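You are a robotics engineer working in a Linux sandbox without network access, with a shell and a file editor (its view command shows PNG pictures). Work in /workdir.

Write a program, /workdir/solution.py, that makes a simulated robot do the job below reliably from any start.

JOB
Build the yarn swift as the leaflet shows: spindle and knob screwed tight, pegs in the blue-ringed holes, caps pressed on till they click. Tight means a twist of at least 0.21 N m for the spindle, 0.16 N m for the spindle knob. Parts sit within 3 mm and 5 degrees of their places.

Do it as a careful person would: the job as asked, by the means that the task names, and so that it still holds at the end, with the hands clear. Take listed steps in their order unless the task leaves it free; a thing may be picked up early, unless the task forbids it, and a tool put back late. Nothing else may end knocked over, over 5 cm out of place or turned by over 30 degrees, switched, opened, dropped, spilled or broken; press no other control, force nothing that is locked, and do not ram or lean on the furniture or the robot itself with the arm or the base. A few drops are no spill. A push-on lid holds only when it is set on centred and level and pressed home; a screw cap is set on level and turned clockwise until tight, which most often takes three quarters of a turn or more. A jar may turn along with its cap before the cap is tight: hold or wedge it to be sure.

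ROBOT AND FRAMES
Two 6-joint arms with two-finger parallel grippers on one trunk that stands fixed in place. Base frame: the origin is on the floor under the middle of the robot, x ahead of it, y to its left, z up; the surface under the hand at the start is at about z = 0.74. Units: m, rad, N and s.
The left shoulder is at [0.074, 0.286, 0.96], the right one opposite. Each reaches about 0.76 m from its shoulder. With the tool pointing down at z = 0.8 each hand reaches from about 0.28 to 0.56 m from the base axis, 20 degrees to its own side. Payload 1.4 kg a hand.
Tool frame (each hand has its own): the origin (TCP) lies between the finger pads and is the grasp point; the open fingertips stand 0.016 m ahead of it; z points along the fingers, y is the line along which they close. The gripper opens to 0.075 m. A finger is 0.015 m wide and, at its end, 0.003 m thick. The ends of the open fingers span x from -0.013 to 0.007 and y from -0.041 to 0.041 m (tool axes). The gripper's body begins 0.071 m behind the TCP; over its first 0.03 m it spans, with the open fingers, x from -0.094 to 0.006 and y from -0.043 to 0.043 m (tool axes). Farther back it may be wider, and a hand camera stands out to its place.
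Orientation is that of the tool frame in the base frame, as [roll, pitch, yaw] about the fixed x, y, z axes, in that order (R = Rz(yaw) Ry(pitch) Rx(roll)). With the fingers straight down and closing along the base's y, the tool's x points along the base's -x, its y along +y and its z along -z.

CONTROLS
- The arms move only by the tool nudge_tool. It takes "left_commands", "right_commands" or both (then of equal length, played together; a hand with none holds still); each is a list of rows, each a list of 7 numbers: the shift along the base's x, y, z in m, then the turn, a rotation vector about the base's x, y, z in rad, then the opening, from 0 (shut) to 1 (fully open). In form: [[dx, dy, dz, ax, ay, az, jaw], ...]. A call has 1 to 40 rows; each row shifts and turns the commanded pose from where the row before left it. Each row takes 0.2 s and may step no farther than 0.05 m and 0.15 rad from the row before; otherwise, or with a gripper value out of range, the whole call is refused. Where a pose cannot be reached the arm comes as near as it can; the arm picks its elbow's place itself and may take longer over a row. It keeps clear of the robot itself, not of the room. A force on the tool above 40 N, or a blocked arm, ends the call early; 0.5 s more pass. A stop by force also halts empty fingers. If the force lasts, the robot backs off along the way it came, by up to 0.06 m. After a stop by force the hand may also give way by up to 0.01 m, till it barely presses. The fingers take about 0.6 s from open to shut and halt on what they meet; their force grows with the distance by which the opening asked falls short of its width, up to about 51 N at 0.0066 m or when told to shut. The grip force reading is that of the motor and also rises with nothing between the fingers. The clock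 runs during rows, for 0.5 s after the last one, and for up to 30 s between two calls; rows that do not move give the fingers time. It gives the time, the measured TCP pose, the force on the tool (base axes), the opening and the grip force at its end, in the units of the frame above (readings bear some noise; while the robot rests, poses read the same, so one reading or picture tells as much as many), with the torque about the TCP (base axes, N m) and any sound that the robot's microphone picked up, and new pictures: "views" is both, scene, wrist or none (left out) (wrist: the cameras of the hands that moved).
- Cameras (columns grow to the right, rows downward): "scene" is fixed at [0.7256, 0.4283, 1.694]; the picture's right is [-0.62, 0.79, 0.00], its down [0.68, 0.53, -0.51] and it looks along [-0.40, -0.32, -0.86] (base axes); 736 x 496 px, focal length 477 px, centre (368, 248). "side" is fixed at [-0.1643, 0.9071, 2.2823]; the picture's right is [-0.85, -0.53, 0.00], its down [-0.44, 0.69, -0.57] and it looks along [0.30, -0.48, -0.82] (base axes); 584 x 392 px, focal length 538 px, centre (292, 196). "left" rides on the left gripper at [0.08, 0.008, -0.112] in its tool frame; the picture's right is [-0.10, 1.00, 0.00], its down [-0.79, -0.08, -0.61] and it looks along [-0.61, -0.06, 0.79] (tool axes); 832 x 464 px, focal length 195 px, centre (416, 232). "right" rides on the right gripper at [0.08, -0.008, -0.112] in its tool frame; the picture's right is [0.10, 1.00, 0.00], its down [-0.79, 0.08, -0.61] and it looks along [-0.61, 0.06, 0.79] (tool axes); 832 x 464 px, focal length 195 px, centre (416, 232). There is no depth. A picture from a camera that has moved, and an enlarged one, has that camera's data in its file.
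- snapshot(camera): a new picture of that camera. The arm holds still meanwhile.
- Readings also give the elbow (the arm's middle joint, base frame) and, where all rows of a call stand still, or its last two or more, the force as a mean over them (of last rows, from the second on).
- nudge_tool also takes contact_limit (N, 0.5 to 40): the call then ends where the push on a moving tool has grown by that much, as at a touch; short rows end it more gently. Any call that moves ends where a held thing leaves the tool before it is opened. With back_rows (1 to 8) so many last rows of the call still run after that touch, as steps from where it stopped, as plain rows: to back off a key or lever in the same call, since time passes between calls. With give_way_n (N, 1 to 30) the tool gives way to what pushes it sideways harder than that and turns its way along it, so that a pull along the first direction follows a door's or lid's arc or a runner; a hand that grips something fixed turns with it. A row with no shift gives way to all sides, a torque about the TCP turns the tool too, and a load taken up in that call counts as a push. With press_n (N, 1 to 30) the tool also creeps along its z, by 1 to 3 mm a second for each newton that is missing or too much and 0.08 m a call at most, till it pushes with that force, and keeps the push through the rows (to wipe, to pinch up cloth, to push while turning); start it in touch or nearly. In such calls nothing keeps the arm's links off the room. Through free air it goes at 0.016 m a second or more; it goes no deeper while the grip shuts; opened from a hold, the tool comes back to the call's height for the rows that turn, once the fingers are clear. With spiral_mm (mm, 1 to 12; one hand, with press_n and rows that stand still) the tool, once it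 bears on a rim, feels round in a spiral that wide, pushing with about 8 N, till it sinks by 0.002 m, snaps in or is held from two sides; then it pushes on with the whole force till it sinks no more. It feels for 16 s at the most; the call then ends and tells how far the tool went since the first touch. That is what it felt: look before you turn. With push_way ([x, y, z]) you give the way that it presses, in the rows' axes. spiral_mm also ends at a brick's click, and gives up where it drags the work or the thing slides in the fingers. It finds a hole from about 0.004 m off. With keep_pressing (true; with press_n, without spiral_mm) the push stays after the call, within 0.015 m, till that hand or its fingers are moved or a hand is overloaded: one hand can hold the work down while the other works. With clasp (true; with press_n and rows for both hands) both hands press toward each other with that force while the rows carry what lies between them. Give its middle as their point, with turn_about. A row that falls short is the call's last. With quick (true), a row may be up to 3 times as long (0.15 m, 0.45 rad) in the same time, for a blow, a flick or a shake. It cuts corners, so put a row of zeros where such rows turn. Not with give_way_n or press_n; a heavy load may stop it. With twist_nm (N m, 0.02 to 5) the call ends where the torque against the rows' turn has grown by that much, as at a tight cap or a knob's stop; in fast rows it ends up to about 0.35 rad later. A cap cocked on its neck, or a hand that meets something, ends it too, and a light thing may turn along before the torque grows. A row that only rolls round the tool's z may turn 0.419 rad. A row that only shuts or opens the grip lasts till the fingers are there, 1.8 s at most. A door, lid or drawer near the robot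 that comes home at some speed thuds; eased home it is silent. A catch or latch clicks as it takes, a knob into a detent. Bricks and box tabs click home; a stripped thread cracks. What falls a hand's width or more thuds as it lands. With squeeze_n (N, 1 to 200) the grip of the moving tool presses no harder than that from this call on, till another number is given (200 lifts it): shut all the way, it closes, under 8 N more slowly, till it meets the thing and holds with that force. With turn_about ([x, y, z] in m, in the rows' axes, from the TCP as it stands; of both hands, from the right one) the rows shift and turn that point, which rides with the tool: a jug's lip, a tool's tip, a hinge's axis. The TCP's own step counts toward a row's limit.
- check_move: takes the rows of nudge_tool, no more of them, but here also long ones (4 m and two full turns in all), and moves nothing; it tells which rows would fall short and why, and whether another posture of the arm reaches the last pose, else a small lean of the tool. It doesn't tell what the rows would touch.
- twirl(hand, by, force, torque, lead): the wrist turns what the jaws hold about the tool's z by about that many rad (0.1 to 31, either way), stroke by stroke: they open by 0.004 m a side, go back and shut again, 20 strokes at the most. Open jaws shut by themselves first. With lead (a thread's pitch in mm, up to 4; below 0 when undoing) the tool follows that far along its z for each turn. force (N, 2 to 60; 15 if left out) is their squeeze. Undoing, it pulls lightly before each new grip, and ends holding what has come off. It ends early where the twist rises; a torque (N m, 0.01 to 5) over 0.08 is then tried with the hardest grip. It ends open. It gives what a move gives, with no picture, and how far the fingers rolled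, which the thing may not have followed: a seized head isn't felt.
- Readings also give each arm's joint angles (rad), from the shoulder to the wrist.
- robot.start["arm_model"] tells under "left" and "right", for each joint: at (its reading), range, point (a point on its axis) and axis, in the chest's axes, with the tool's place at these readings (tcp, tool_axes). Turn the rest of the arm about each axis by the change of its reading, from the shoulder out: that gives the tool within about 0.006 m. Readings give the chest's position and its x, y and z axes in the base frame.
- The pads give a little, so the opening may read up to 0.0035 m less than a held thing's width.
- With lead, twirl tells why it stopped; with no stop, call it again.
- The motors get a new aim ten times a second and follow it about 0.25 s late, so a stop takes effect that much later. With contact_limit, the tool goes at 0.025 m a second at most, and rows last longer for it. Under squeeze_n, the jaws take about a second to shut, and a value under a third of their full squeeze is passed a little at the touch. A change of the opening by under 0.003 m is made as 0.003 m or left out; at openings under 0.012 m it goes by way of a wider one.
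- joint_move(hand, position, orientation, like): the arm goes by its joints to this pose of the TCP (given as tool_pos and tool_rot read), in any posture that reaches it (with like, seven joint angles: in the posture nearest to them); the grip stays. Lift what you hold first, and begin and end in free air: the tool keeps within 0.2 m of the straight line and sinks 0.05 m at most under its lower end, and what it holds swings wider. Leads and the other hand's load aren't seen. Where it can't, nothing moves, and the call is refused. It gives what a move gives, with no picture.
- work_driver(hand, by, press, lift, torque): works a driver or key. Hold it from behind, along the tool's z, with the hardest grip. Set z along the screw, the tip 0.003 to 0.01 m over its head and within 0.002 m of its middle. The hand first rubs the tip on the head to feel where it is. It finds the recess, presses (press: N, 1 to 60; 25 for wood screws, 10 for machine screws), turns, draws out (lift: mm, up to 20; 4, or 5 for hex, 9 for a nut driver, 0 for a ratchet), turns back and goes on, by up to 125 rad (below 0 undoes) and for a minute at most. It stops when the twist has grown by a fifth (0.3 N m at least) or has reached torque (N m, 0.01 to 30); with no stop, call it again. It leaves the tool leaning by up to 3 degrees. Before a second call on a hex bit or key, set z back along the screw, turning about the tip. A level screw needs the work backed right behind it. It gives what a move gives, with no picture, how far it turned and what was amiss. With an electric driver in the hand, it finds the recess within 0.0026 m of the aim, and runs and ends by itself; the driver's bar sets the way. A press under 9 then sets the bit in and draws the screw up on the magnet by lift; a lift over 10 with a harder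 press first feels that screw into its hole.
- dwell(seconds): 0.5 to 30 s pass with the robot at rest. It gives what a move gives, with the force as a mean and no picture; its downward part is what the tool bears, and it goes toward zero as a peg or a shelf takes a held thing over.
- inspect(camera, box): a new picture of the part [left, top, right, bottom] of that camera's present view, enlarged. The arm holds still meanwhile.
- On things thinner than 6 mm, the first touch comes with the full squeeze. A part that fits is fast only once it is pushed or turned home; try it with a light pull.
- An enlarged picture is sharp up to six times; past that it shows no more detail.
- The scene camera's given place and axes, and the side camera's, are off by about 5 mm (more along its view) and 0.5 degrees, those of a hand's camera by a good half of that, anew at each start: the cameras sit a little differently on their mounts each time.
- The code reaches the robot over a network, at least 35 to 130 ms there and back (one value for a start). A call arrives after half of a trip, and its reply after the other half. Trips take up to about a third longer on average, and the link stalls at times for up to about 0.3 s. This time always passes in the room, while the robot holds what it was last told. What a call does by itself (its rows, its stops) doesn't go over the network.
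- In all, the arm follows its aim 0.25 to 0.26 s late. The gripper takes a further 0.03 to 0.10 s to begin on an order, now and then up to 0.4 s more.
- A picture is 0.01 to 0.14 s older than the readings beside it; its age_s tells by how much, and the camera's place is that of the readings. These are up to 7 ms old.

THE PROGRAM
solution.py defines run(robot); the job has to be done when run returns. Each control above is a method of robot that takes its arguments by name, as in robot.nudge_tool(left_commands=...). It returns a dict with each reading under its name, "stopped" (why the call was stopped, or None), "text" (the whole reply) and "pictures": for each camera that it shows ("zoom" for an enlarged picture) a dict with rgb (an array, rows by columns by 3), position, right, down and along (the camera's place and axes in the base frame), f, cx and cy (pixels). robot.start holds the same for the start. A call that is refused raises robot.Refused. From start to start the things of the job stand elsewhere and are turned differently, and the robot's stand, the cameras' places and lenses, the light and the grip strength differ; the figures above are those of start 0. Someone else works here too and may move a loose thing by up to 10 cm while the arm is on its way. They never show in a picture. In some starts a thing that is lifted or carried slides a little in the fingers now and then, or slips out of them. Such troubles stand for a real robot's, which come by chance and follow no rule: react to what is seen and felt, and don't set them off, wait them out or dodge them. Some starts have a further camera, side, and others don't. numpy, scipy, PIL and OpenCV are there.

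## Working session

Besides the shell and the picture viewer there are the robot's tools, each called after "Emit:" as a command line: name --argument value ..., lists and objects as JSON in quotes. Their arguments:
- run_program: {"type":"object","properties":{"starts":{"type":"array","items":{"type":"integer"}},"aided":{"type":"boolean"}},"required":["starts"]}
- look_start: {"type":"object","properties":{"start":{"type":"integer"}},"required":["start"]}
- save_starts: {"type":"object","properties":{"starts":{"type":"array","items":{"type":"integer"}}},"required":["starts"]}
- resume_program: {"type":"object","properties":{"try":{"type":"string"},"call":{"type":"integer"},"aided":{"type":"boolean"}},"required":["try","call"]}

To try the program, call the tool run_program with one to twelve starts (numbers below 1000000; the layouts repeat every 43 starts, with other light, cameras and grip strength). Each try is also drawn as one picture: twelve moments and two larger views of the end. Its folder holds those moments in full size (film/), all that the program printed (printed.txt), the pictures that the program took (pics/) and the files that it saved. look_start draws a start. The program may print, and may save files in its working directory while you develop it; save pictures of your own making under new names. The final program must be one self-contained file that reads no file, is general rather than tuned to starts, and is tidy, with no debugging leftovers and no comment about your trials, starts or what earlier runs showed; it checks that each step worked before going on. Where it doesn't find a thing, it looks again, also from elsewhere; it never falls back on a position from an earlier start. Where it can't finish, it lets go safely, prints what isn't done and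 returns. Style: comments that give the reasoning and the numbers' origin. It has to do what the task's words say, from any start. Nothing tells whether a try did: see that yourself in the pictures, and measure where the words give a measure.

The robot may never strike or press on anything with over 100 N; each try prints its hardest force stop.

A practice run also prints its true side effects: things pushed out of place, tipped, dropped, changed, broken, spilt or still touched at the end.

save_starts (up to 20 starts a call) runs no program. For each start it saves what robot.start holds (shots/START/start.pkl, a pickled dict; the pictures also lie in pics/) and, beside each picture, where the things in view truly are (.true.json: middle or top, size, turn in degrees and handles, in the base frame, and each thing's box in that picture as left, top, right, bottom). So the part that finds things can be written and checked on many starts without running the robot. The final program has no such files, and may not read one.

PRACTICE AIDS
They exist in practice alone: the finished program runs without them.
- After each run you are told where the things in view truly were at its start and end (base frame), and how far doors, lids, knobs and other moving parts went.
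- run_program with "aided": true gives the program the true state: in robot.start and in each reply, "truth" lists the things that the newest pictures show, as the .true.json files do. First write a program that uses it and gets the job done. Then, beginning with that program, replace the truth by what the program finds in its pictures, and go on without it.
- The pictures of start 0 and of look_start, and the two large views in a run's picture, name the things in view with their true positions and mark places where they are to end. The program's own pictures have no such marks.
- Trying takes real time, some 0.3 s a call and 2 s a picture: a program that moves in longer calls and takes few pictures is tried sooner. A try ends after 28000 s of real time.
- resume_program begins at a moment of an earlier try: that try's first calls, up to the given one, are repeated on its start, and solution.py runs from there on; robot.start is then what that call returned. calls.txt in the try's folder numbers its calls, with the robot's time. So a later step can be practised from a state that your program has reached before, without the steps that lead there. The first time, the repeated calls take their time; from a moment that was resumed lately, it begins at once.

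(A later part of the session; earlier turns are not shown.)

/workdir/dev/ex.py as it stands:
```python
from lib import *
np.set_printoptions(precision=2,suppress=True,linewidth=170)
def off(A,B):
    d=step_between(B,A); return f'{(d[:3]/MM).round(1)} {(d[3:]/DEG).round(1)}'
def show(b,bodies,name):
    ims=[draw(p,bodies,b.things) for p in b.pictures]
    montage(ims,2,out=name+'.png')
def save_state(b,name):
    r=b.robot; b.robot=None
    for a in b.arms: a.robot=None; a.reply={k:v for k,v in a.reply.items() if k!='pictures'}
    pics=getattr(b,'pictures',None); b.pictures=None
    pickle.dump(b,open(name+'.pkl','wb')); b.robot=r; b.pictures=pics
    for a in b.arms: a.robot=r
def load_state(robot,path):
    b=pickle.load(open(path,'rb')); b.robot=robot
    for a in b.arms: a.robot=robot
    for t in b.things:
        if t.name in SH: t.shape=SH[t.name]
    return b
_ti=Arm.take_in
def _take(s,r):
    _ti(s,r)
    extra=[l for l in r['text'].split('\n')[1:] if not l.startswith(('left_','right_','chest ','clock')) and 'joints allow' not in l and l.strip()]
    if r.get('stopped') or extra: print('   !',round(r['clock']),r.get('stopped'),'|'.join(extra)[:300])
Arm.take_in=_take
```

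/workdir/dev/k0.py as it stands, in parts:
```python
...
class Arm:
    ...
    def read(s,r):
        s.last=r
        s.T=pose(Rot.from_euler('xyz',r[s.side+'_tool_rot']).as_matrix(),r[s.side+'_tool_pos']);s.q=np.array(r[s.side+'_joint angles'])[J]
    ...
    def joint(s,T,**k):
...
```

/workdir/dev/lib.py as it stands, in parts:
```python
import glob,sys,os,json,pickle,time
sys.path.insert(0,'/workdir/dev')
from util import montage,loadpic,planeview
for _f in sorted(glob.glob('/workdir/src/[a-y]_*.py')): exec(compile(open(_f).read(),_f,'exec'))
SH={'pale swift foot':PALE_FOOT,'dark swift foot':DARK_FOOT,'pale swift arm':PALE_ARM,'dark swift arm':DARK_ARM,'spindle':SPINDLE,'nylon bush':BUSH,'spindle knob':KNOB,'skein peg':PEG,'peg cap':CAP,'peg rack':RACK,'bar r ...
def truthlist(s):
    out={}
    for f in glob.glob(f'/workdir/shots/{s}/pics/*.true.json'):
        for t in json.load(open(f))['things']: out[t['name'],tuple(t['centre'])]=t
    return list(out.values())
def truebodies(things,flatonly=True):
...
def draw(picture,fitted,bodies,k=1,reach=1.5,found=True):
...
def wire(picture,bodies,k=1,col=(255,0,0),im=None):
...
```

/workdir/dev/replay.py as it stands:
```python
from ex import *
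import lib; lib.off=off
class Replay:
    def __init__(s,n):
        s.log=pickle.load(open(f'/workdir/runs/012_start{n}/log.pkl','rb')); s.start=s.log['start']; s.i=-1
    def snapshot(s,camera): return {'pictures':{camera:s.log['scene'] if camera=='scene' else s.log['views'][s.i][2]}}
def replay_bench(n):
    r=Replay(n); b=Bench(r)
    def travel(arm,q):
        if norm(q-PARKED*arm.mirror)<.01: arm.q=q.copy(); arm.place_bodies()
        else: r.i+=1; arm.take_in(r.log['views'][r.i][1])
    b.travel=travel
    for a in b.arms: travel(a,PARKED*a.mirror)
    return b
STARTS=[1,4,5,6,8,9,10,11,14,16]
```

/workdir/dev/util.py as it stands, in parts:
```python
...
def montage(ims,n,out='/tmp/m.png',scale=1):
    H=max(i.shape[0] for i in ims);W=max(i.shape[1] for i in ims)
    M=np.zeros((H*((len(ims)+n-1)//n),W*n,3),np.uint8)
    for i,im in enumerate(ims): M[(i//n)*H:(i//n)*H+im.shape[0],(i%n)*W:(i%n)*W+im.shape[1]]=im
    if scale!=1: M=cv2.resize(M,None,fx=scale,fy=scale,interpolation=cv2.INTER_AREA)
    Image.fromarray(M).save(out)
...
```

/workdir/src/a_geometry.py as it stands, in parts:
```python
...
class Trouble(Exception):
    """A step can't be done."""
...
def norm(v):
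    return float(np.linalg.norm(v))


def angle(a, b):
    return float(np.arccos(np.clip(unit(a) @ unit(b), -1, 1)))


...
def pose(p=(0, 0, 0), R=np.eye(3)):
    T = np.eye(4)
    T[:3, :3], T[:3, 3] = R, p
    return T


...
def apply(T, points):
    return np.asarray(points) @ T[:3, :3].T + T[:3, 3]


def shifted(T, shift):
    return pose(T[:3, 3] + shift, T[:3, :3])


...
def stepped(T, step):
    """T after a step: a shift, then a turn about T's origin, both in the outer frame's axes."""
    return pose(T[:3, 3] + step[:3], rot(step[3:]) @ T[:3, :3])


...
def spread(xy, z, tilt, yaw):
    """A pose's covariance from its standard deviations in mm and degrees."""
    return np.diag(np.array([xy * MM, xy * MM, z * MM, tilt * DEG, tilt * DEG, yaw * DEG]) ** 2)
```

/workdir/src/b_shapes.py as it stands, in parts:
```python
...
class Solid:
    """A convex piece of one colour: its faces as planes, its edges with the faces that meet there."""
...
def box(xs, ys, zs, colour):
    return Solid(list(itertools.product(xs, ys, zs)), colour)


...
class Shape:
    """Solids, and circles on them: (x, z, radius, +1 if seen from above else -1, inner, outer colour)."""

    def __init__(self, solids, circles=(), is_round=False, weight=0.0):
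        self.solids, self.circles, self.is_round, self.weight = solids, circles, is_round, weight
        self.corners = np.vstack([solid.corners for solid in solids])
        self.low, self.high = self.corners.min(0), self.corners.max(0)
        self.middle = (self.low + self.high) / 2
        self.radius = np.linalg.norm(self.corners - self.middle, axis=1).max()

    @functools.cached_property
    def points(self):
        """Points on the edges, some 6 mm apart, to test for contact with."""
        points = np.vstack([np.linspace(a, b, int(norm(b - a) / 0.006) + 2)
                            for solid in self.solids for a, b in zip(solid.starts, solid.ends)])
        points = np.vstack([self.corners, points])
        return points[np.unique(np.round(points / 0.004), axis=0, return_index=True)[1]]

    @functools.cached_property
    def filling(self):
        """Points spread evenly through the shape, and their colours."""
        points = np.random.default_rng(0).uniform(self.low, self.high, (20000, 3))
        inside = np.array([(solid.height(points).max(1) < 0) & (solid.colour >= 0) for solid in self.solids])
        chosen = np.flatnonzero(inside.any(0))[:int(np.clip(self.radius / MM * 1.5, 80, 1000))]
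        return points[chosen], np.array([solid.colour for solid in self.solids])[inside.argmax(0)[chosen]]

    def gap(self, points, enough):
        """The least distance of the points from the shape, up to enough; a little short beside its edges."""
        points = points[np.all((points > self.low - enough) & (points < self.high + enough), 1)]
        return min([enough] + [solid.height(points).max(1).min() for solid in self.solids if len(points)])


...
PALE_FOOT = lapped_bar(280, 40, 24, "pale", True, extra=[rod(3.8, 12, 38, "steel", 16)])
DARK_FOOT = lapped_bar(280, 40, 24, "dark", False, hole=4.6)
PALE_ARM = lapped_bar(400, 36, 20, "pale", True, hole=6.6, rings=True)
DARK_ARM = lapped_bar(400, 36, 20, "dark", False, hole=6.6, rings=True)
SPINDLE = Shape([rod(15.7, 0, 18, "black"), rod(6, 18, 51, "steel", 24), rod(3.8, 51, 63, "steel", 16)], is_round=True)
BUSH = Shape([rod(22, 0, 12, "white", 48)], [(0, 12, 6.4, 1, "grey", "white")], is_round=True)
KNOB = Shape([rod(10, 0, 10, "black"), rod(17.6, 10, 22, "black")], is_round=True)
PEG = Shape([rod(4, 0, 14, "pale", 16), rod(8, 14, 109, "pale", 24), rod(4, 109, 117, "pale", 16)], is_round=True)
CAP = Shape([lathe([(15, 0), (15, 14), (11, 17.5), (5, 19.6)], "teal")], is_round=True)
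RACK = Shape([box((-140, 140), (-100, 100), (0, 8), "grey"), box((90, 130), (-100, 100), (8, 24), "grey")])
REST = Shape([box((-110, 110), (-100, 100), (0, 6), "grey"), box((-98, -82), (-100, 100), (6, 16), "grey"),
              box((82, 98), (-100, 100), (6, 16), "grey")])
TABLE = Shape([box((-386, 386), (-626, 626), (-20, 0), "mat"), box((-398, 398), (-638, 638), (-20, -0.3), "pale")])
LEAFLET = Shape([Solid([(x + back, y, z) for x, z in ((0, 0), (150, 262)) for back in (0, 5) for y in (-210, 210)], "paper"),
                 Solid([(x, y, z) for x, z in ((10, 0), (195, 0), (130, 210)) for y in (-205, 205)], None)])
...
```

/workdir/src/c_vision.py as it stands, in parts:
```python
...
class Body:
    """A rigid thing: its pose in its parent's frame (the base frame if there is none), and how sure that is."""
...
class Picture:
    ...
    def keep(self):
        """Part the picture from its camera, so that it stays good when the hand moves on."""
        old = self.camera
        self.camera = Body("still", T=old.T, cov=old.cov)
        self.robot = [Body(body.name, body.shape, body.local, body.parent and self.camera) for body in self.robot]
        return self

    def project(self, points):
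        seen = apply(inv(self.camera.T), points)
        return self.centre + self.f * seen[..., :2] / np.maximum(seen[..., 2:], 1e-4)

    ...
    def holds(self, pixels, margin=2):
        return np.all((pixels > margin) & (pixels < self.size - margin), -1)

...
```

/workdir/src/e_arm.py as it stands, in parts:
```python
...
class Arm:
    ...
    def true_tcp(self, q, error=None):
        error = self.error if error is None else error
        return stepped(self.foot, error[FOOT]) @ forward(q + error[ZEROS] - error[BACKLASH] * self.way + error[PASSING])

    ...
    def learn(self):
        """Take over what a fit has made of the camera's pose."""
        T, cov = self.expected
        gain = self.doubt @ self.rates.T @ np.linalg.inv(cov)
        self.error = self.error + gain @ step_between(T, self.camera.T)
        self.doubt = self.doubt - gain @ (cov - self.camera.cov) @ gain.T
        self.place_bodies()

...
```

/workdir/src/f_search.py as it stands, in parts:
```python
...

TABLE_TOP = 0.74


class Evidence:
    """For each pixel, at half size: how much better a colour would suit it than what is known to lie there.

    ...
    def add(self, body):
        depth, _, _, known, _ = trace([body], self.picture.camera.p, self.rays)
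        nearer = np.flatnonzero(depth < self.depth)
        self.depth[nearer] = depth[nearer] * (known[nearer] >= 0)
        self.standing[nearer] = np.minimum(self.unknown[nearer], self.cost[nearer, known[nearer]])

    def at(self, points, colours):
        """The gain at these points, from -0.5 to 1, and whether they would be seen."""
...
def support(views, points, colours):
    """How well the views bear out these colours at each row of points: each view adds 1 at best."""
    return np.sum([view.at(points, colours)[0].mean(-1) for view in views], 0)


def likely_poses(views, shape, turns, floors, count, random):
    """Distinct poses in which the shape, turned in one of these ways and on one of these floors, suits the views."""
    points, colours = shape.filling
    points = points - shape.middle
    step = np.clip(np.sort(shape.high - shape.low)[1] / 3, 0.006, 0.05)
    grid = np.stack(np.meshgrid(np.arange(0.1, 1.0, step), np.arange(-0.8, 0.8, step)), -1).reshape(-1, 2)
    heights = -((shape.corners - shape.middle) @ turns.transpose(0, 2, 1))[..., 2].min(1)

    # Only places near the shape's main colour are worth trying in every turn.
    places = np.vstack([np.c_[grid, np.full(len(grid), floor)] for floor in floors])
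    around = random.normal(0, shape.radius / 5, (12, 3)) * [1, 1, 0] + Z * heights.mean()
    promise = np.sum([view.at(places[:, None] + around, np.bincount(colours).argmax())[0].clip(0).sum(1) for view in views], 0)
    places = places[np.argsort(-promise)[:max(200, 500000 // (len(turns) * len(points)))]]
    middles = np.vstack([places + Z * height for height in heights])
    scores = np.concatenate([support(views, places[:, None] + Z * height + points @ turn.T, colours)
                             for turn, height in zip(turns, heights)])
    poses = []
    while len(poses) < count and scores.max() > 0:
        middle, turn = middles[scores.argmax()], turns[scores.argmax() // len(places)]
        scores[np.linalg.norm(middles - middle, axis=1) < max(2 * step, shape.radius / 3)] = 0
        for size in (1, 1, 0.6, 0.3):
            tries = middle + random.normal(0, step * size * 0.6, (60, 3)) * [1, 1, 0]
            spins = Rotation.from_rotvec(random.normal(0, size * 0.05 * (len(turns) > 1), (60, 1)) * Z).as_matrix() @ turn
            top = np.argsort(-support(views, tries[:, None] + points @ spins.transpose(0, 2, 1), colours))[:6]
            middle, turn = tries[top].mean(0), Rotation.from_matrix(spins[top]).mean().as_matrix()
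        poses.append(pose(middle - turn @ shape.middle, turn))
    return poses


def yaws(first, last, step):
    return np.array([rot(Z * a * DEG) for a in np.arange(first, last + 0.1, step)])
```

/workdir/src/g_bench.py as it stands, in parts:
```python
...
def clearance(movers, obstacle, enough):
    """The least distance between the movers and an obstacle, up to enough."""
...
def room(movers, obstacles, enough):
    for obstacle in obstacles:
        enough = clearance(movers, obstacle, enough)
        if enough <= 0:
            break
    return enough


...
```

```bash
cd /workdir; cat > src/h_survey.py <<'E'


# ---------------------------------------------------------------- the survey

# Readings of the left arm (the right one mirrors them): folded out of the way, and four views that
# cover its half of the table from 0.2 m above the pegs and turn every joint.
PARKED = np.array([1.0, -0.25, 2.0, 1.25, 0, 0])
VIEWS = np.array([[0.0, -0.25, 1.85, 1.2, 0, 0], [0.15, 0.3, 1.45, 1.2, 0.3, 1.5],
                  [-0.2, 0.25, 1.55, 1.25, -0.3, -1.5], [-0.8, 0.0, 1.75, 0.9, 0, 0.6]])


def find_table(picture):
    """The table lies where its mat takes in the most green, counted in squares of a centimetre."""
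    grid = np.stack(np.meshgrid(np.arange(0, 1.4, 0.01), np.arange(-1.2, 1.2, 0.01), TABLE_TOP), -1)[:, :, 0]
    green = Evidence(picture, []).at(grid, COLOUR["mat"])[0].clip(-0.15)
    taken_in = cv2.boxFilter(green, -1, tuple(np.round(TABLE.solids[0].corners.max(0)[:2] * 200).astype(int)),
                             borderType=cv2.BORDER_CONSTANT)
    table = Body("table", TABLE, pose(grid.reshape(-1, 3)[taken_in.argmax()]), cov=spread(20, 0.3, 0.02, 0.5))
    if fit([picture], [table], [table, picture.camera], [table], (30, 15, 8, 4, 2))[table][0] < 0.4:
        raise Trouble("the table's edges weren't found")
    return table


def calibrate(bench, arm):
    """Learn the arm's errors from the table's edges. Returns the pictures, placed by all that was learnt."""
    stills = []
    for view in VIEWS:
        bench.travel(arm, view * arm.mirror)
        picture = bench.picture(arm.side)
        fit([picture], bench.things, [arm.camera], bench.things, (80, 50, 30, 15, 8, 4, 2)[2 * bool(stills):])
        arm.learn()
        stills.append((arm.q, picture.keep()))
    for q, picture in stills:
        picture.camera.put(arm.true_tcp(q) @ stepped(arm.mount, arm.error[MOUNT]), spread(3, 3, 0.6, 0.6))
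    return [picture for _, picture in stills]


def lying_ways(shape):
    """The turns in which a thing is sought, the heights at which it may lie, and how far off that may be."""
    on_table, on_rack, on_rest = TABLE_TOP, TABLE_TOP + RACK.solids[0].corners[:, 2].max(), TABLE_TOP + REST.high[2]
    if shape in (RACK, REST, LEAFLET):
        return yaws(-30, 30, 5), [on_table], spread(15, 0.3, 0.1, 4)
    if not shape.is_round:
        return yaws(0, 175, 5), [on_table, on_rest], spread(15, 8, 8, 4)
    on_side = yaws(0, 345, 15 if shape is PEG else 45) @ rot(Y * 90 * DEG)
    return (on_side if shape is PEG else np.array([np.eye(3), *on_side] if shape is SPINDLE else [np.eye(3)]),
            [on_table, on_rack], spread(6, 5, 15, 15))


def find(bench, views, bodies):
    """Seek bodies of one colour anywhere in the views, and give each the place that suits them all best."""
    pictures = [view.picture for view in views]
    options = {}
    for shape in dict.fromkeys(body.shape for body in bodies):
        turns, floors, cov = lying_ways(shape)
        options[shape] = []
        for T in likely_poses(views, shape, turns, floors, 2 + len(bodies), bench.random):
            trial = Body("trial", shape, T, cov=cov)
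            share, _ = fit(pictures, [trial], [trial], bench.things + [trial], (25, 12, 6, 3)[2 * shape.is_round:])[trial]
            points, colours = shape.filling
            gain, seen = np.sum([np.mean(view.at(apply(trial.T, points), colours), 1) for view in views], 0)
            print(f'{gain:.1f}/{gain/(seen+.3):.2f}/{share:.2f}', end=' ')
            options[shape].append((gain / (seen + 0.3) * (share + 0.2), trial))
    print()

    @functools.cache
    def apart(a, b):
        return clearance([a], b, 0) > -0.004 and norm(a.middle - b.middle) > 0.015

    choices = [choice for choice in itertools.product(*(options[body.shape] + [(0, None)] for body in bodies))
               if all(apart(a, b) for (_, a), (_, b) in itertools.combinations(choice, 2) if a and b)]
    for body, (score, trial) in zip(bodies, max(choices, key=lambda choice: sum(score for score, _ in choice))):
        if score > 0.1:
            body.put(trial.T, trial.cov + spread(2, 1, 0.5, 0.5))
            bench.things.append(body)
            for view in views:
                view.add(body)
E
cat > /tmp/t.py <<'E'
import sys; sys.path.insert(0,'/workdir/dev')
from replay import *
ims=[]
def report(b,TL,sh,only=None):
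    for x in b.things[1:]:
        tr=[t for t in TL if t['name']==x.name]
        if not tr or (only and x not in only): continue
        t=min(tr,key=lambda t:norm(x.middle-sh-t['centre']))
        print(f"[{x.name.replace('swift ','')} {((x.middle-sh-t['centre'])*1000).round().astype(int)} {angle(x.axis,Z)/DEG:.0f}/{t['tilt']}]",end=' ')
    print()
for s in eval(sys.argv[1]):
    t0=time.time()
    b=replay_bench(s); TL=truthlist(s); TB={t.name:t for t in truebodies(TL)}
    P=[b.picture('scene')]
    t=find_table(P[0]); b.things.append(t); sh=t.p-TB['bar rest'].p-[.16,-.335,0]
    for a in b.arms: P+=calibrate(b,a); b.travel(a,PARKED*a.mirror)
    V=[Evidence(p,b.things) for p in P]
    print('start',s,sh*1000,time.time()-t0)
    mk=lambda *n:[Body(x,SH.get(x,LEAFLET)) for x in n]
    for g in (mk('pale swift foot','pale swift arm'),mk('dark swift foot','dark swift arm'),mk('leaflet'),mk('peg rack'),mk('bar rest')): find(b,V,g)
    m=fit(P,b.things,b.things[1:]+[p.camera for p in P],b.things,(8,5,3,2))
    print('joint',[f'{v[0]:.2f}' for v in m.values()])
    rack=[x for x in b.things if x.shape is RACK][0]
    b.things+=[Body('skein peg',PEG,rack.T@pose([.11,y,.01]),cov=spread(2,1,2,2)) for y in (-.075,-.025,.025,.075)]
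    V=[Evidence(p,b.things) for p in P]
    for g in (mk(*['peg cap']*4),mk('nylon bush'),mk('spindle','spindle knob')): find(b,V,g)
    report(b,TL,sh); print(time.time()-t0)
    ims+=[wire(P[0],b.things[1:]),wire(P[2],b.things[1:]),wire(P[6],b.things[1:])]
montage(ims,3,scale=.6)
E
rm -f /tmp/m.png; time python /tmp/t.py "[5,8,10,16]"
```

```text
start 5 [4.49 3.3  0.  ] 1.8941950798034668
5.8/0.80/0.75 4.6/0.77/0.48 5.8/0.80/0.76 3.4/0.49/0.39 3.4/0.47/0.20 3.1/0.43/0.18 2.0/0.36/0.29 2.7/0.37/0.21 
5.1/0.71/0.34 5.2/0.75/0.31 5.4/0.74/0.34 4.9/0.75/0.66 4.9/0.72/0.64 4.1/0.58/0.35 3.4/0.60/0.19 3.1/0.49/0.10 
1.0/0.34/0.53 1.0/0.33/0.44 0.8/0.27/0.21 
4.3/0.62/0.63 3.9/0.66/0.37 3.4/0.54/0.14 
0.4/0.19/0.25 
joint ['0.96', '0.94', '0.38', '0.84', '0.76', '0.93', '0.79']
6.4/0.93/0.92 6.5/0.92/0.86 6.7/0.92/0.86 4.3/0.69/0.86 4.5/0.71/0.85 6.5/0.92/0.87 
0.2/0.16/0.70 0.2/0.14/0.59 0.2/0.12/0.55 
3.4/0.54/0.37 3.0/0.47/0.49 3.1/0.56/0.37 2.9/0.46/0.33 4.3/0.69/0.95 2.9/0.61/0.35 3.4/0.60/0.40 2.0/0.48/0.23 
[pale foot [ 0  0 -1] 3/0] [pale arm [31  0  1] 3/0] [dark foot [-1  2  0] 3/0] [dark arm [-1  1  0] 1/0] [peg rack [ 1 -1 -1] 1/0] [skein peg [1 0 1] 1/0] [skein peg [1 0 0] 1/0] [skein peg [1 0 0] 1/0] [skein peg [ 1  0 -1] 1/0] [peg cap [ 0 -1 -2] 9/0] [peg cap [ 1 -1  1] 17/0] [peg cap [ 0 -1 -2] 6/0] [peg cap [ 1 -1 -3] 14/0] [nylon bush [468 313  -6] 6/0] [spindle [ -3 -11   2] 95/105] [spindle knob [ 1 -2 -2] 2/0] 
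14.01974081993103
start 8 [-3.88 -1.89 -0.01] 1.6171464920043945
5.6/0.90/0.76 5.6/0.90/0.78 5.4/0.85/0.52 3.0/0.68/0.54 4.0/0.81/0.21 3.0/0.46/0.15 3.0/0.68/0.64 2.5/0.56/0.34 
4.4/0.68/0.36 4.8/0.74/0.46 4.3/0.73/0.34 3.3/0.58/0.19 4.0/0.72/0.63 3.3/0.53/0.33 2.6/0.59/0.16 2.5/0.38/0.25 
3.1/0.69/0.75 1.6/0.49/0.13 2.3/0.51/0.20 
3.9/0.61/0.45 4.0/0.67/0.52 3.3/0.61/0.11 
0.0/0.00/0.24 
joint ['0.89', '0.85', '0.68', '0.17', '0.74', '0.92', '0.54']
5.4/0.86/0.76 4.6/0.91/0.74 4.2/0.86/0.68 1.7/0.26/0.53 4.2/0.87/0.69 5.6/0.89/0.78 
1.5/0.37/0.27 1.4/0.28/0.92 0.8/0.14/0.20 
3.1/0.55/0.50 2.8/0.62/0.28 3.0/0.54/0.32 2.7/0.61/0.44 4.0/0.84/0.62 4.0/0.70/0.45 2.2/0.44/0.27 2.1/0.42/0.30 
[pale foot [0 0 1] 3/0] [pale arm [-2  1  0] 4/3] [dark foot [ 65 -26 -10] 5/0] [dark arm [-2  1 -1] 0/0] [skein peg [-40  -1   1] 0/0] [skein peg [-40  -1   1] 0/0] [skein peg [-40  -1   1] 0/0] [skein peg [-40  -1   1] 0/0] [peg cap [ 0 -1 -1] 3/0] [peg cap [0 0 3] 7/20] [peg cap [ 1  3 -1] 17/0] [peg cap [ 1 -2  3] 17/0] [nylon bush [ 0 -1  1] 1/0] [spindle [-117  -30   21] 2/108] [spindle knob [ 1 -3 -3] 6/50] 
12.675721883773804
start 10 [-3.19  5.01 -0.  ] 1.6685824394226074
5.4/0.86/0.54 3.5/0.59/0.34 4.6/0.76/0.43 5.4/0.86/0.54 3.9/0.82/0.19 3.0/0.52/0.15 3.0/0.58/0.36 2.6/0.39/0.19 
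4.4/0.66/0.37 4.8/0.78/0.53 4.0/0.59/0.18 4.7/0.70/0.43 4.2/0.73/0.46 2.9/0.53/0.10 3.0/0.45/0.22 2.8/0.62/0.18 
2.2/0.51/0.44 2.2/0.51/0.44 2.2/0.51/0.44 
3.5/0.55/0.53 3.4/0.73/0.22 3.3/0.61/0.12 
0.4/0.24/0.54 0.2/0.10/0.12 
joint ['0.91', '0.86', '0.43', '0.63', '0.71', '0.94', '0.73', '0.89']
6.7/0.94/0.90 5.7/0.93/0.90 5.8/0.92/0.88 5.3/0.80/0.84 5.8/0.92/0.89 6.6/0.94/0.89 
1.4/0.39/0.77 0.1/0.18/0.40 0.2/0.34/0.71 
2.8/0.44/0.87 2.5/0.43/0.28 2.3/0.41/0.41 2.4/0.43/0.32 3.2/0.54/0.69 2.5/0.66/0.76 1.7/0.51/0.40 1.4/0.49/0.24 
[pale foot [-2 -1  1] 2/0] [pale arm [8 0 1] 3/0] [dark foot [-4  0  3] 7/0] [dark arm [-3  0  1] 1/0] [peg rack [ 0 -1  0] 0/0] [skein peg [0 0 1] 0/0] [skein peg [0 0 1] 0/0] [skein peg [0 0 1] 0/0] [skein peg [-1  0  1] 0/0] [peg cap [ 0 -1 -1] 4/0] [peg cap [-1 -1 -1] 5/0] [peg cap [ 0 -1  0] 6/0] [peg cap [ 0 -1  0] 8/0] [nylon bush [ 0 -2  1] 1/0] [spindle [ 0 -1  0] 1/0] [spindle knob [ 0 -5 -4] 7/50] 
12.861746311187744
start 16 [11.36  0.21 -0.01] 1.6757726669311523
6.3/0.88/0.90 6.3/0.88/0.90 3.6/0.61/0.44 6.2/0.85/0.67 3.6/0.64/0.65 3.8/0.52/0.21 3.7/0.51/0.22 2.9/0.47/0.31 
5.5/0.76/0.33 5.0/0.72/0.27 5.0/0.72/0.66 4.4/0.62/0.18 5.1/0.75/0.62 4.0/0.68/0.32 4.2/0.60/0.34 3.5/0.55/0.20 
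2.4/0.73/0.49 2.2/0.58/0.12 2.4/0.75/0.62 
4.3/0.63/0.68 3.7/0.64/0.25 3.4/0.60/0.13 
0.3/0.18/0.51 
joint ['0.96', '0.97', '0.80', '0.95', '0.76', '0.90', '0.76', '0.94']
6.7/0.92/0.87 6.7/0.93/0.88 5.5/0.94/0.94 6.7/0.93/0.88 3.3/0.66/0.90 6.8/0.93/0.87 
2.6/0.43/0.88 0.1/0.14/0.50 0.0/0.06/0.82 
3.3/0.57/0.48 2.9/0.51/0.44 2.9/0.48/0.35 2.8/0.62/0.26 4.3/0.74/0.98 3.3/0.76/0.57 2.5/0.57/0.29 2.0/0.48/0.31 
[pale foot [0 1 1] 1/0] [pale arm [0 2 0] 2/0] [dark foot [0 2 1] 2/0] [dark arm [0 1 0] 0/0] [bar rest [0 2 0] 0/0] [skein peg [-1  0  1] 0/0] [skein peg [-1  0  1] 0/0] [skein peg [-1  0  1] 0/0] [skein peg [-1  0  1] 0/0] [peg cap [-1  0  0] 3/0] [peg cap [-1  0 -1] 8/0] [peg cap [-1  0  0] 8/0] [peg cap [-1  0 -1] 5/0] [nylon bush [-1  0  0] 1/0] [spindle [119 -89  20] 4/115] [spindle knob [-1  0 -1] 1/0] 
13.44120740890503
real	0m54.992s
user	1m8.056s
sys	0m0.585s
```

```bash
cd /workdir; python - <<'E'
s=open('src/f_search.py').read()
a=s.index('def likely_poses')
s=s[:a]+'''def yaws(first, last, step):
    return np.array([rot(Z * a * DEG) for a in np.arange(first, last + 0.1, step)])


def likely_poses(views, shape, turns, floors, count, random):
    """Distinct poses in which the shape, turned in one of these ways and on one of these floors, suits the views."""
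    points, colours = shape.filling
    points = points - shape.bulk
    step = np.clip(np.sort(shape.high - shape.low)[1] / 3, 0.006, 0.05)
    grid = np.stack(np.meshgrid(np.arange(0.1, 1.0, step), np.arange(-0.8, 0.8, step)), -1).reshape(-1, 2)
    heights = -((shape.corners - shape.bulk) @ turns.transpose(0, 2, 1))[..., 2].min(1)

    # Only places near the shape's main colour are worth trying in every turn.
    places = np.vstack([np.c_[grid, np.full(len(grid), floor)] for floor in floors])
    around = random.normal(0, step, (12, 3)) * [1, 1, 0] + Z * heights.mean()
    promise = np.sum([view.at(places[:, None] + around, np.bincount(colours).argmax())[0].clip(0).sum(1) for view in views], 0)
    places = places[np.argsort(-promise)[:max(300, 200000 // (len(turns) * 60))]]
    middles = np.vstack([places + Z * height for height in heights])
    scores = np.concatenate([support(views, places[:, None] + Z * height + points[:60] @ turn.T, colours[:60])
                             for turn, height in zip(turns, heights)])

    # Each of the best is bettered by drawing poses round it, ever closer, and taking the mean of the best.
    poses = []
    for _ in range(4 * count):
        if len(poses) == count or scores.max() <= 0:
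            break
        middle, turn = middles[scores.argmax()], turns[scores.argmax() // len(places)]
        first = middle
        for size in (1, 0.8, 0.5, 0.3, 0.15):
            tries = middle + random.normal(0, size * (shape.high - shape.low) / 6, (60, 3)) @ turn.T * [1, 1, 0]
            spins = Rotation.from_rotvec(random.normal(0, size * 0.05, (60, 1)) * Z).as_matrix() @ turn
            top = np.argsort(-support(views, tries[:, None] + points @ spins.transpose(0, 2, 1), colours))[:6]
            middle, turn = tries[top].mean(0), Rotation.from_matrix(spins[top]).mean().as_matrix()
        for place in (first, middle):
            scores[np.all(np.abs((middles - place) @ turn) < (shape.high - shape.low) / 3 + step, 1)] = 0
        if all(norm(apply(T, shape.bulk) - middle) > 0.015 for T in poses):
            poses.append(pose(middle - turn @ shape.bulk, turn))
    return poses


def other_turns(shape, T):
    """The poses in which a thing may rest where it was seen: rolled if a bar, tilted any way if round."""
    if shape.is_round:
        turns = [turn @ rot(Y * tilt * DEG) for tilt in TILTS[shape] for turn in yaws(0, 330 if tilt % 180 else 0, 30)]
    else:
        turns = [T[:3, :3] @ rot(X * roll * DEG) for roll in TILTS.get(shape, (0,))]
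    return [pose(apply(T, shape.bulk) - turn @ shape.bulk, turn) for turn in turns]


def settle(pictures, shape, T, cov, things):
    """The pose near T in which the shape's edges suit the pictures best, as a body, and their matched share."""
    def fitted(start, pictures, reaches):
        trial = Body("trial", shape, start, cov=cov)
        share, count = fit(pictures, [trial], [trial], things + [trial], reaches)[trial]
        return share * count / (count + 10), trial

    def sharpness(picture):
        distance = max(0.05, (T[:3, 3] - picture.camera.p) @ picture.camera.axis)
        return picture.holds(picture.project(T[:3, 3])) * picture.f / distance

    reaches = (7, 4, 2) if shape.is_round else (40, 20, 10, 5, 3)
    best = fitted(T, pictures, reaches)
    if best[0] < 0.8:
        nearest = sorted(pictures, key=sharpness)[-3:]
        trials = sorted((fitted(start, nearest, (6, 3)) for start in other_turns(shape, best[1].T)), key=lambda trial: trial[0])
        best = max([best] + [fitted(trial.T, pictures, reaches[-3:]) for _, trial in trials[-3:]], key=lambda trial: trial[0])
    return best


def find(bench, views, bodies):
    """Seek bodies of one colour anywhere in the views, and give them the places that suit them best together."""
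    options = {}
    for shape in dict.fromkeys(body.shape for body in bodies):
        if shape.is_round:
            turns = yaws(0, 170, 10) @ rot(Y * 90 * DEG) if shape is PEG else yaws(0, 0, 1)
            floors, cov = [TABLE_TOP, TABLE_TOP + RACK_PLATE], spread(6, 6, 15, 15)
        elif shape in TILTS:
            turns, floors, cov = yaws(0, 175, 5), [TABLE_TOP, TABLE_TOP + REST.high[2]], spread(25, 8, 8, 4)
        else:
            turns, floors, cov = yaws(-30, 30, 5), [TABLE_TOP], spread(25, 0.3, 0.1, 4)
        options[shape] = [(0.1, None)]
        for T in likely_poses(views, shape, turns, floors, 2 + len(bodies), bench.random):
            share, trial = settle([view.picture for view in views], shape, T, cov, bench.things)
            points, colours = shape.filling
            gain, seen = np.sum([np.mean(view.at(apply(trial.T, points), colours), 1) for view in views], 0)
            print(f'{gain:.1f}/{gain/(seen+.3):.2f}/{share:.2f}', end=' ')
            if room([trial], bench.things, 0) > -0.008:
                options[shape].append((share * np.sqrt(max(0, gain) / (seen + 0.3)), trial))
    print()

    @functools.cache
    def apart(a, b):
        return None in (a, b) or (clearance([a], b, 0) > -0.004 and norm(a.middle - b.middle) > 0.015)

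    choices = [choice for choice in itertools.product(*(options[body.shape] for body in bodies))
               if all(apart(a, b) for (_, a), (_, b) in itertools.combinations(choice, 2))]
    for body, (_, trial) in zip(bodies, max(choices, key=lambda choice: sum(score for score, _ in choice))):
        if trial:
            body.put(trial.T, trial.cov + spread(2, 1, 0.5, 0.5))
            bench.things.append(body)
            for view in views:
                view.add(body)
'''
s=s.replace('''TABLE_TOP = 0.74
''','''TABLE_TOP = 0.74
# The tilts (degrees) at which each part comes to rest on a flat top, or leans on the edge of a plate.
TILTS = {SPINDLE: (0, 105), KNOB: (0, 52, 90, 180), BUSH: (0, 20), CAP: (0, 25, 90, 180), PEG: (90,),
         **dict.fromkeys((PALE_FOOT, DARK_FOOT, PALE_ARM, DARK_ARM), (0, 30, -30, 90, -90, 180))}
''')
open('src/f_search.py','w').write(s)
s=open('src/h_survey.py').read()
s=s[:s.index('\n\ndef lying_ways')]
open('src/h_survey.py','w').write(s)
s=open('src/b_shapes.py').read()
s=s.replace('''    def gap(self, points''','''    @functools.cached_property
    def bulk(self):
        return self.filling[0].mean(0)

    def gap(self, points''')
s=s.replace('''RACK = Shape([box((-140, 140), (-100, 100), (0, 8), "grey"), box((90, 130), (-100, 100), (8, 24), "grey")])
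''','''RACK = Shape([box((-140, 140), (-100, 100), (0, 8), "grey"), box((90, 130), (-100, 100), (8, 24), "grey")])
RACK_PLATE = 8 * MM
RACK_HOLES = np.array([(110, y, 10) for y in (-75, -25, 25, 75)]) * MM
FULL_RACK = Shape(RACK.solids + [Solid((solid.corners + hole) / MM, "pale") for hole in RACK_HOLES for solid in PEG.solids[1:2]])
''')
open('src/b_shapes.py','w').write(s)
s=open('/tmp/t.py').read()
s=s.replace("def report","SH['peg rack']=FULL_RACK\ndef report").replace("rack=[x for x in b.things if x.shape is RACK][0]","rack=[x for x in b.things if x.shape is FULL_RACK][0]; rack.shape=RACK")
open('/tmp/t.py','w').write(s)
E
rm -f /tmp/m.png; time python /tmp/t.py "[5,8,10,16]"
```

```text
start 5 [4.49 3.3  0.  ] 2.338791608810425
5.8/0.81/0.75 2.0/0.32/0.53 1.9/0.38/0.61 5.8/0.80/0.75 3.3/0.45/0.33 2.3/0.42/0.56 3.5/0.48/0.36 3.5/0.49/0.33 
5.1/0.70/0.47 4.9/0.74/0.63 3.0/0.49/0.21 3.2/0.49/0.18 4.9/0.72/0.77 3.3/0.59/0.38 3.5/0.53/0.15 3.3/0.50/0.16 
1.0/0.34/0.59 0.6/0.27/0.13 
4.4/0.64/0.62 2.6/0.44/0.19 0.0/0.00/0.00 
0.4/0.22/0.70 0.0/0.07/0.00 
joint ['0.96', '0.90', '0.81', '0.82', '0.88', '0.93', '0.88', '0.84']
5.8/0.88/0.84 5.7/0.92/0.79 6.4/0.93/0.81 4.7/0.74/0.78 
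0.2/0.18/0.65 0.1/0.12/0.60 0.1/0.14/0.60 
3.1/0.51/0.49 3.5/0.62/0.71 0.8/0.30/0.36 0.7/0.27/0.32 4.3/0.68/0.85 3.8/0.69/0.52 1.1/0.27/0.39 0.1/0.02/0.28 
[pale foot [ 1  0 -1] 6/0] [pale arm [-1  0  0] 177/0] [dark foot [ 0  2 -1] 2/0] [dark arm [-1  1 -1] 178/0] [peg rack [ 2 -1 -1] 0/0] [skein peg [2 0 0] 0/0] [skein peg [2 0 0] 0/0] [skein peg [2 0 0] 0/0] [skein peg [1 0 0] 0/0] [peg cap [ 1 -1 -8] 177/0] [peg cap [1 0 1] 21/0] [peg cap [-1 -1 -4] 65/0] [peg cap [ 0 -1 -2] 2/0] [nylon bush [468 312  -6] 7/0] [spindle [ 0 -2 -1] 106/105] [spindle knob [ 1 -2 -2] 2/0] 
31.873737335205078
start 8 [-3.88 -1.89 -0.01] 1.8329906463623047
5.6/0.90/0.77 2.6/0.61/0.56 2.3/0.65/0.56 2.9/0.66/0.50 4.0/0.78/0.40 3.0/0.68/0.70 3.0/0.68/0.70 4.0/0.78/0.40 
4.3/0.66/0.50 3.3/0.74/0.76 3.0/0.53/0.19 4.8/0.73/0.53 4.0/0.70/0.70 2.2/0.63/0.40 4.0/0.70/0.71 4.0/0.70/0.70 
3.1/0.69/0.75 1.4/0.43/0.22 1.4/0.35/0.12 
4.2/0.64/0.74 -0.1/-0.06/0.11 
0.4/0.28/0.64 
joint ['0.90', '0.85', '0.79', '0.89', '0.84', '0.93', '0.81', '0.87']
5.4/0.86/0.73 4.3/0.92/0.78 4.3/0.77/0.56 3.4/0.75/0.77 
1.5/0.31/0.84 0.3/0.38/0.35 0.1/0.19/0.50 
2.6/0.64/0.59 3.7/0.59/0.73 0.9/0.36/0.36 0.2/0.11/0.35 4.6/0.75/0.53 4.0/0.87/0.79 1.1/0.41/0.36 0.4/0.29/0.47 
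[pale foot [0 0 0] 4/0] [pale arm [-2  1  0] 176/3] [dark foot [-2  2 -2] 1/0] [dark arm [-2  1 -1] 179/0] [bar rest [-1  1  0] 0/0] [skein peg [0 0 1] 0/0] [skein peg [0 0 1] 0/0] [skein peg [0 0 1] 0/0] [skein peg [0 0 1] 0/0] [peg cap [ 0 -1  0] 13/0] [peg cap [ 0 -2 -1] 10/0] [peg cap [-2  0 -3] 81/0] [peg cap [-1  0  2] 12/20] [nylon bush [ 0 -1  1] 2/0] [spindle [0 0 0] 108/108] [spindle knob [ 0  0 -1] 49/50] 
30.63897728919983
start 10 [-3.19  5.01 -0.  ] 1.8376941680908203
5.3/0.85/0.55 3.2/0.55/0.42 2.8/0.47/0.39 1.6/0.22/0.17 3.9/0.81/0.37 3.0/0.62/0.54 3.0/0.62/0.54 3.6/0.77/0.36 
4.8/0.71/0.42 4.6/0.75/0.57 3.8/0.54/0.20 3.5/0.55/0.19 4.1/0.72/0.54 3.2/0.67/0.42 2.4/0.43/0.19 2.6/0.56/0.21 
2.1/0.51/0.53 2.0/0.48/0.27 1.2/0.28/0.09 
3.8/0.58/0.61 
0.3/0.21/0.46 0.1/0.08/0.26 0.0/0.02/0.30 
joint ['0.92', '0.62', '0.48', '0.63', '0.76', '0.92', '0.90', '0.73']
6.5/0.92/0.82 5.7/0.92/0.85 5.7/0.91/0.83 5.1/0.79/0.80 
1.3/0.35/0.78 0.2/0.11/0.63 0.1/0.08/0.67 
3.0/0.47/0.81 1.4/0.41/0.41 1.0/0.36/0.39 0.5/0.17/0.34 3.7/0.61/0.62 2.6/0.72/0.89 1.6/0.55/0.47 1.9/0.56/0.48 
[pale foot [ 91 412   7] 25/0] [pale arm [ -95 -419  -10] 174/0] [dark foot [-4  1  3] 8/0] [dark arm [-3  1  1] 3/0] [peg rack [ 0 -1  0] 0/0] [skein peg [ 1 -1  1] 0/0] [skein peg [ 0 -1  1] 0/0] [skein peg [ 0 -1  1] 0/0] [skein peg [ 0 -1  1] 0/0] [peg cap [ 0 -1 -1] 6/0] [peg cap [ 0 -1  0] 11/0] [peg cap [0 0 0] 14/0] [peg cap [ 0 -1 -1] 4/0] [nylon bush [ 0 -2  0] 2/0] [spindle [ 0 -1  0] 0/0] [spindle knob [ 1 -1 -1] 50/50] 
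28.968668222427368
start 16 [11.36  0.21 -0.01] 1.6635377407073975
6.3/0.88/0.89 3.2/0.55/0.46 6.3/0.88/0.89 3.2/0.52/0.48 3.6/0.50/0.34 3.6/0.64/0.65 3.6/0.64/0.65 
5.3/0.73/0.49 5.0/0.72/0.75 5.1/0.73/0.52 3.7/0.55/0.20 4.9/0.73/0.65 3.5/0.60/0.34 2.3/0.53/0.21 3.1/0.52/0.21 
2.4/0.73/0.41 2.1/0.62/0.14 2.4/0.75/0.58 
4.4/0.64/0.85 
0.2/0.12/0.82 
joint ['0.96', '0.97', '0.80', '0.95', '0.88', '0.90', '0.92', '0.95']
6.7/0.92/0.80 6.7/0.93/0.82 5.1/0.92/0.82 3.4/0.72/0.77 5.8/0.93/0.76 
2.6/0.43/0.86 0.2/0.26/0.58 -0.0/-0.01/0.43 
2.6/0.45/0.47 3.1/0.71/0.88 0.8/0.51/0.47 0.6/0.09/0.35 4.3/0.74/0.92 3.7/0.85/0.63 1.4/0.36/0.45 0.8/0.16/0.42 
[pale foot [0 1 1] 1/0] [pale arm [0 2 0] 2/0] [dark foot [0 2 0] 2/0] [dark arm [0 1 0] 179/0] [bar rest [0 2 1] 0/0] [skein peg [-1  0  1] 0/0] [skein peg [-1  0  1] 0/0] [skein peg [-1  0  1] 0/0] [skein peg [0 0 0] 0/0] [peg cap [-1  0  0] 7/0] [peg cap [-1 -1 -1] 5/0] [peg cap [-1  0 -6] 175/0] [peg cap [-1  0  1] 14/0] [nylon bush [-1  0  0] 1/0] [spindle [-1  0  0] 115/115] [spindle knob [-1  0 -1] 1/0] 
24.311524868011475
real	1m57.844s
user	2m9.877s
sys	0m0.614s
```

```bash
cd /workdir; cat > /tmp/t2.py <<'E'
import sys; sys.path.insert(0,'/workdir/dev')
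from replay import *
ims=[]
for s in [10,5]:
    b=replay_bench(s); TL=truthlist(s); TB=truebodies(TL); D={t.name:t for t in TB}
    P=[b.picture('scene')]
    t=find_table(P[0]); b.things.append(t); sh=t.p-D['bar rest'].p-[.16,-.335,0]
    for a in b.arms: P+=calibrate(b,a); b.travel(a,PARKED*a.mirror)
    for x in TB: x.put(shifted(x.T,sh)); x.cov=spread(5,.5,.2,1)
    T0=[p.camera.T for p in P]
    print([round(fit([p],[t],[Body('x',cov=np.eye(6))],[t],(3,))[t][0],2) for p in P])
    if s==10: ims+=[draw(p,[t],[t],reach=5) for p in P[1:5]]
    m=fit(P,[t]+TB,TB+[p.camera for p in P],[t]+TB,(12,8,5,3,2))
    for p,T in zip(P,T0): print(off(p.camera.T,T))
    if s==5:
        bush=D['nylon bush']; rest=[x for x in TB if x is not bush]
        for p in P:
            v=Evidence(p,[t]+rest); g,seen=v.at(apply(bush.T,BUSH.filling[0]),BUSH.filling[1]); u=p.project(bush.middle+[.012,0,.006]).astype(int).clip(0,p.size-1); u2=p.project(bush.middle+[.04,0,-.006]).astype(int).clip(0,p.size-1)
            print(round(g.mean(),2),round(seen.mean(),2),p.rgb[u[1],u[0]],p.rgb[u2[1],u2[0]])
montage(ims,2,scale=1)
E
rm -f /tmp/m.png; time python /tmp/t2.py
```

```text
[np.float64(0.75), np.float64(0.62), np.float64(0.14), np.float64(0.56), np.float64(0.44), np.float64(0.79), np.float64(0.43), np.float64(0.8), np.float64(0.26)]
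[-0.9 -0.2  1.4] [-0. -0.  0.]
[-1.8  0.8  1. ] [-0.1 -0.2 -0.1]
[0.6 3.5 1.9] [ 0.1 -0.4 -0.2]
[ 1.1 -2.5  1.1] [-0.1  0.1 -0.2]
[ 0.8  5.  -2.1] [-0.1 -0.1 -0.1]
[ 1.9 -0.9 -0.4] [ 0.1  0.1 -0.2]
[7.8 2.9 1.7] [-0.2  0.4 -0.1]
[0.7 0.9 0.9] [-0.   0.   0.1]
[ 3.6  1.5 -0.3] [-1.1 -0.5 -0.4]
[np.float64(0.88), np.float64(0.53), np.float64(0.46), np.float64(0.85), np.float64(0.73), np.float64(0.53), np.float64(0.71), np.float64(0.54), np.float64(0.67)]
[2.7 4.  3.1] [-0.1  0.1 -0. ]
[0.7 2.  0.8] [-0.1 -0.2 -0.1]
[ 2.  -1.3  2.1] [ 0.1 -0.1 -0.2]
[ 0.9 -0.1  1.5] [-0.1  0.2 -0. ]
[-0.3  0.4  0.5] [0.  0.  0.1]
[0.3 0.6 0. ] [-0.  -0.2  0. ]
[-2.1  5.2 -1.2] [-0.2 -0.1  0.2]
[-1.6 -3.5 -0.2] [0.1 0.1 0. ]
[-2.   3.8  0. ] [-0.4 -0.3  0.1]
0.06 1.0 [255. 254. 248.] [212. 213. 206.]
-0.27 1.0 [255. 255. 255.] [236. 231. 219.]
0.0 0.0 [85. 77. 64.] [89. 80. 68.]
0.0 0.0 [255. 255. 251.] [255. 255. 251.]
-0.35 1.0 [255. 255. 254.] [244. 239. 229.]
-0.09 1.0 [255. 255. 254.] [218. 219. 208.]
-0.2 1.0 [254. 255. 254.] [217. 217. 205.]
0.07 0.65 [255. 255. 248.] [217. 217. 208.]
0.0 0.0 [181. 197. 153.] [181. 196. 151.]
real	0m10.380s
user	0m13.738s
sys	0m0.227s
```

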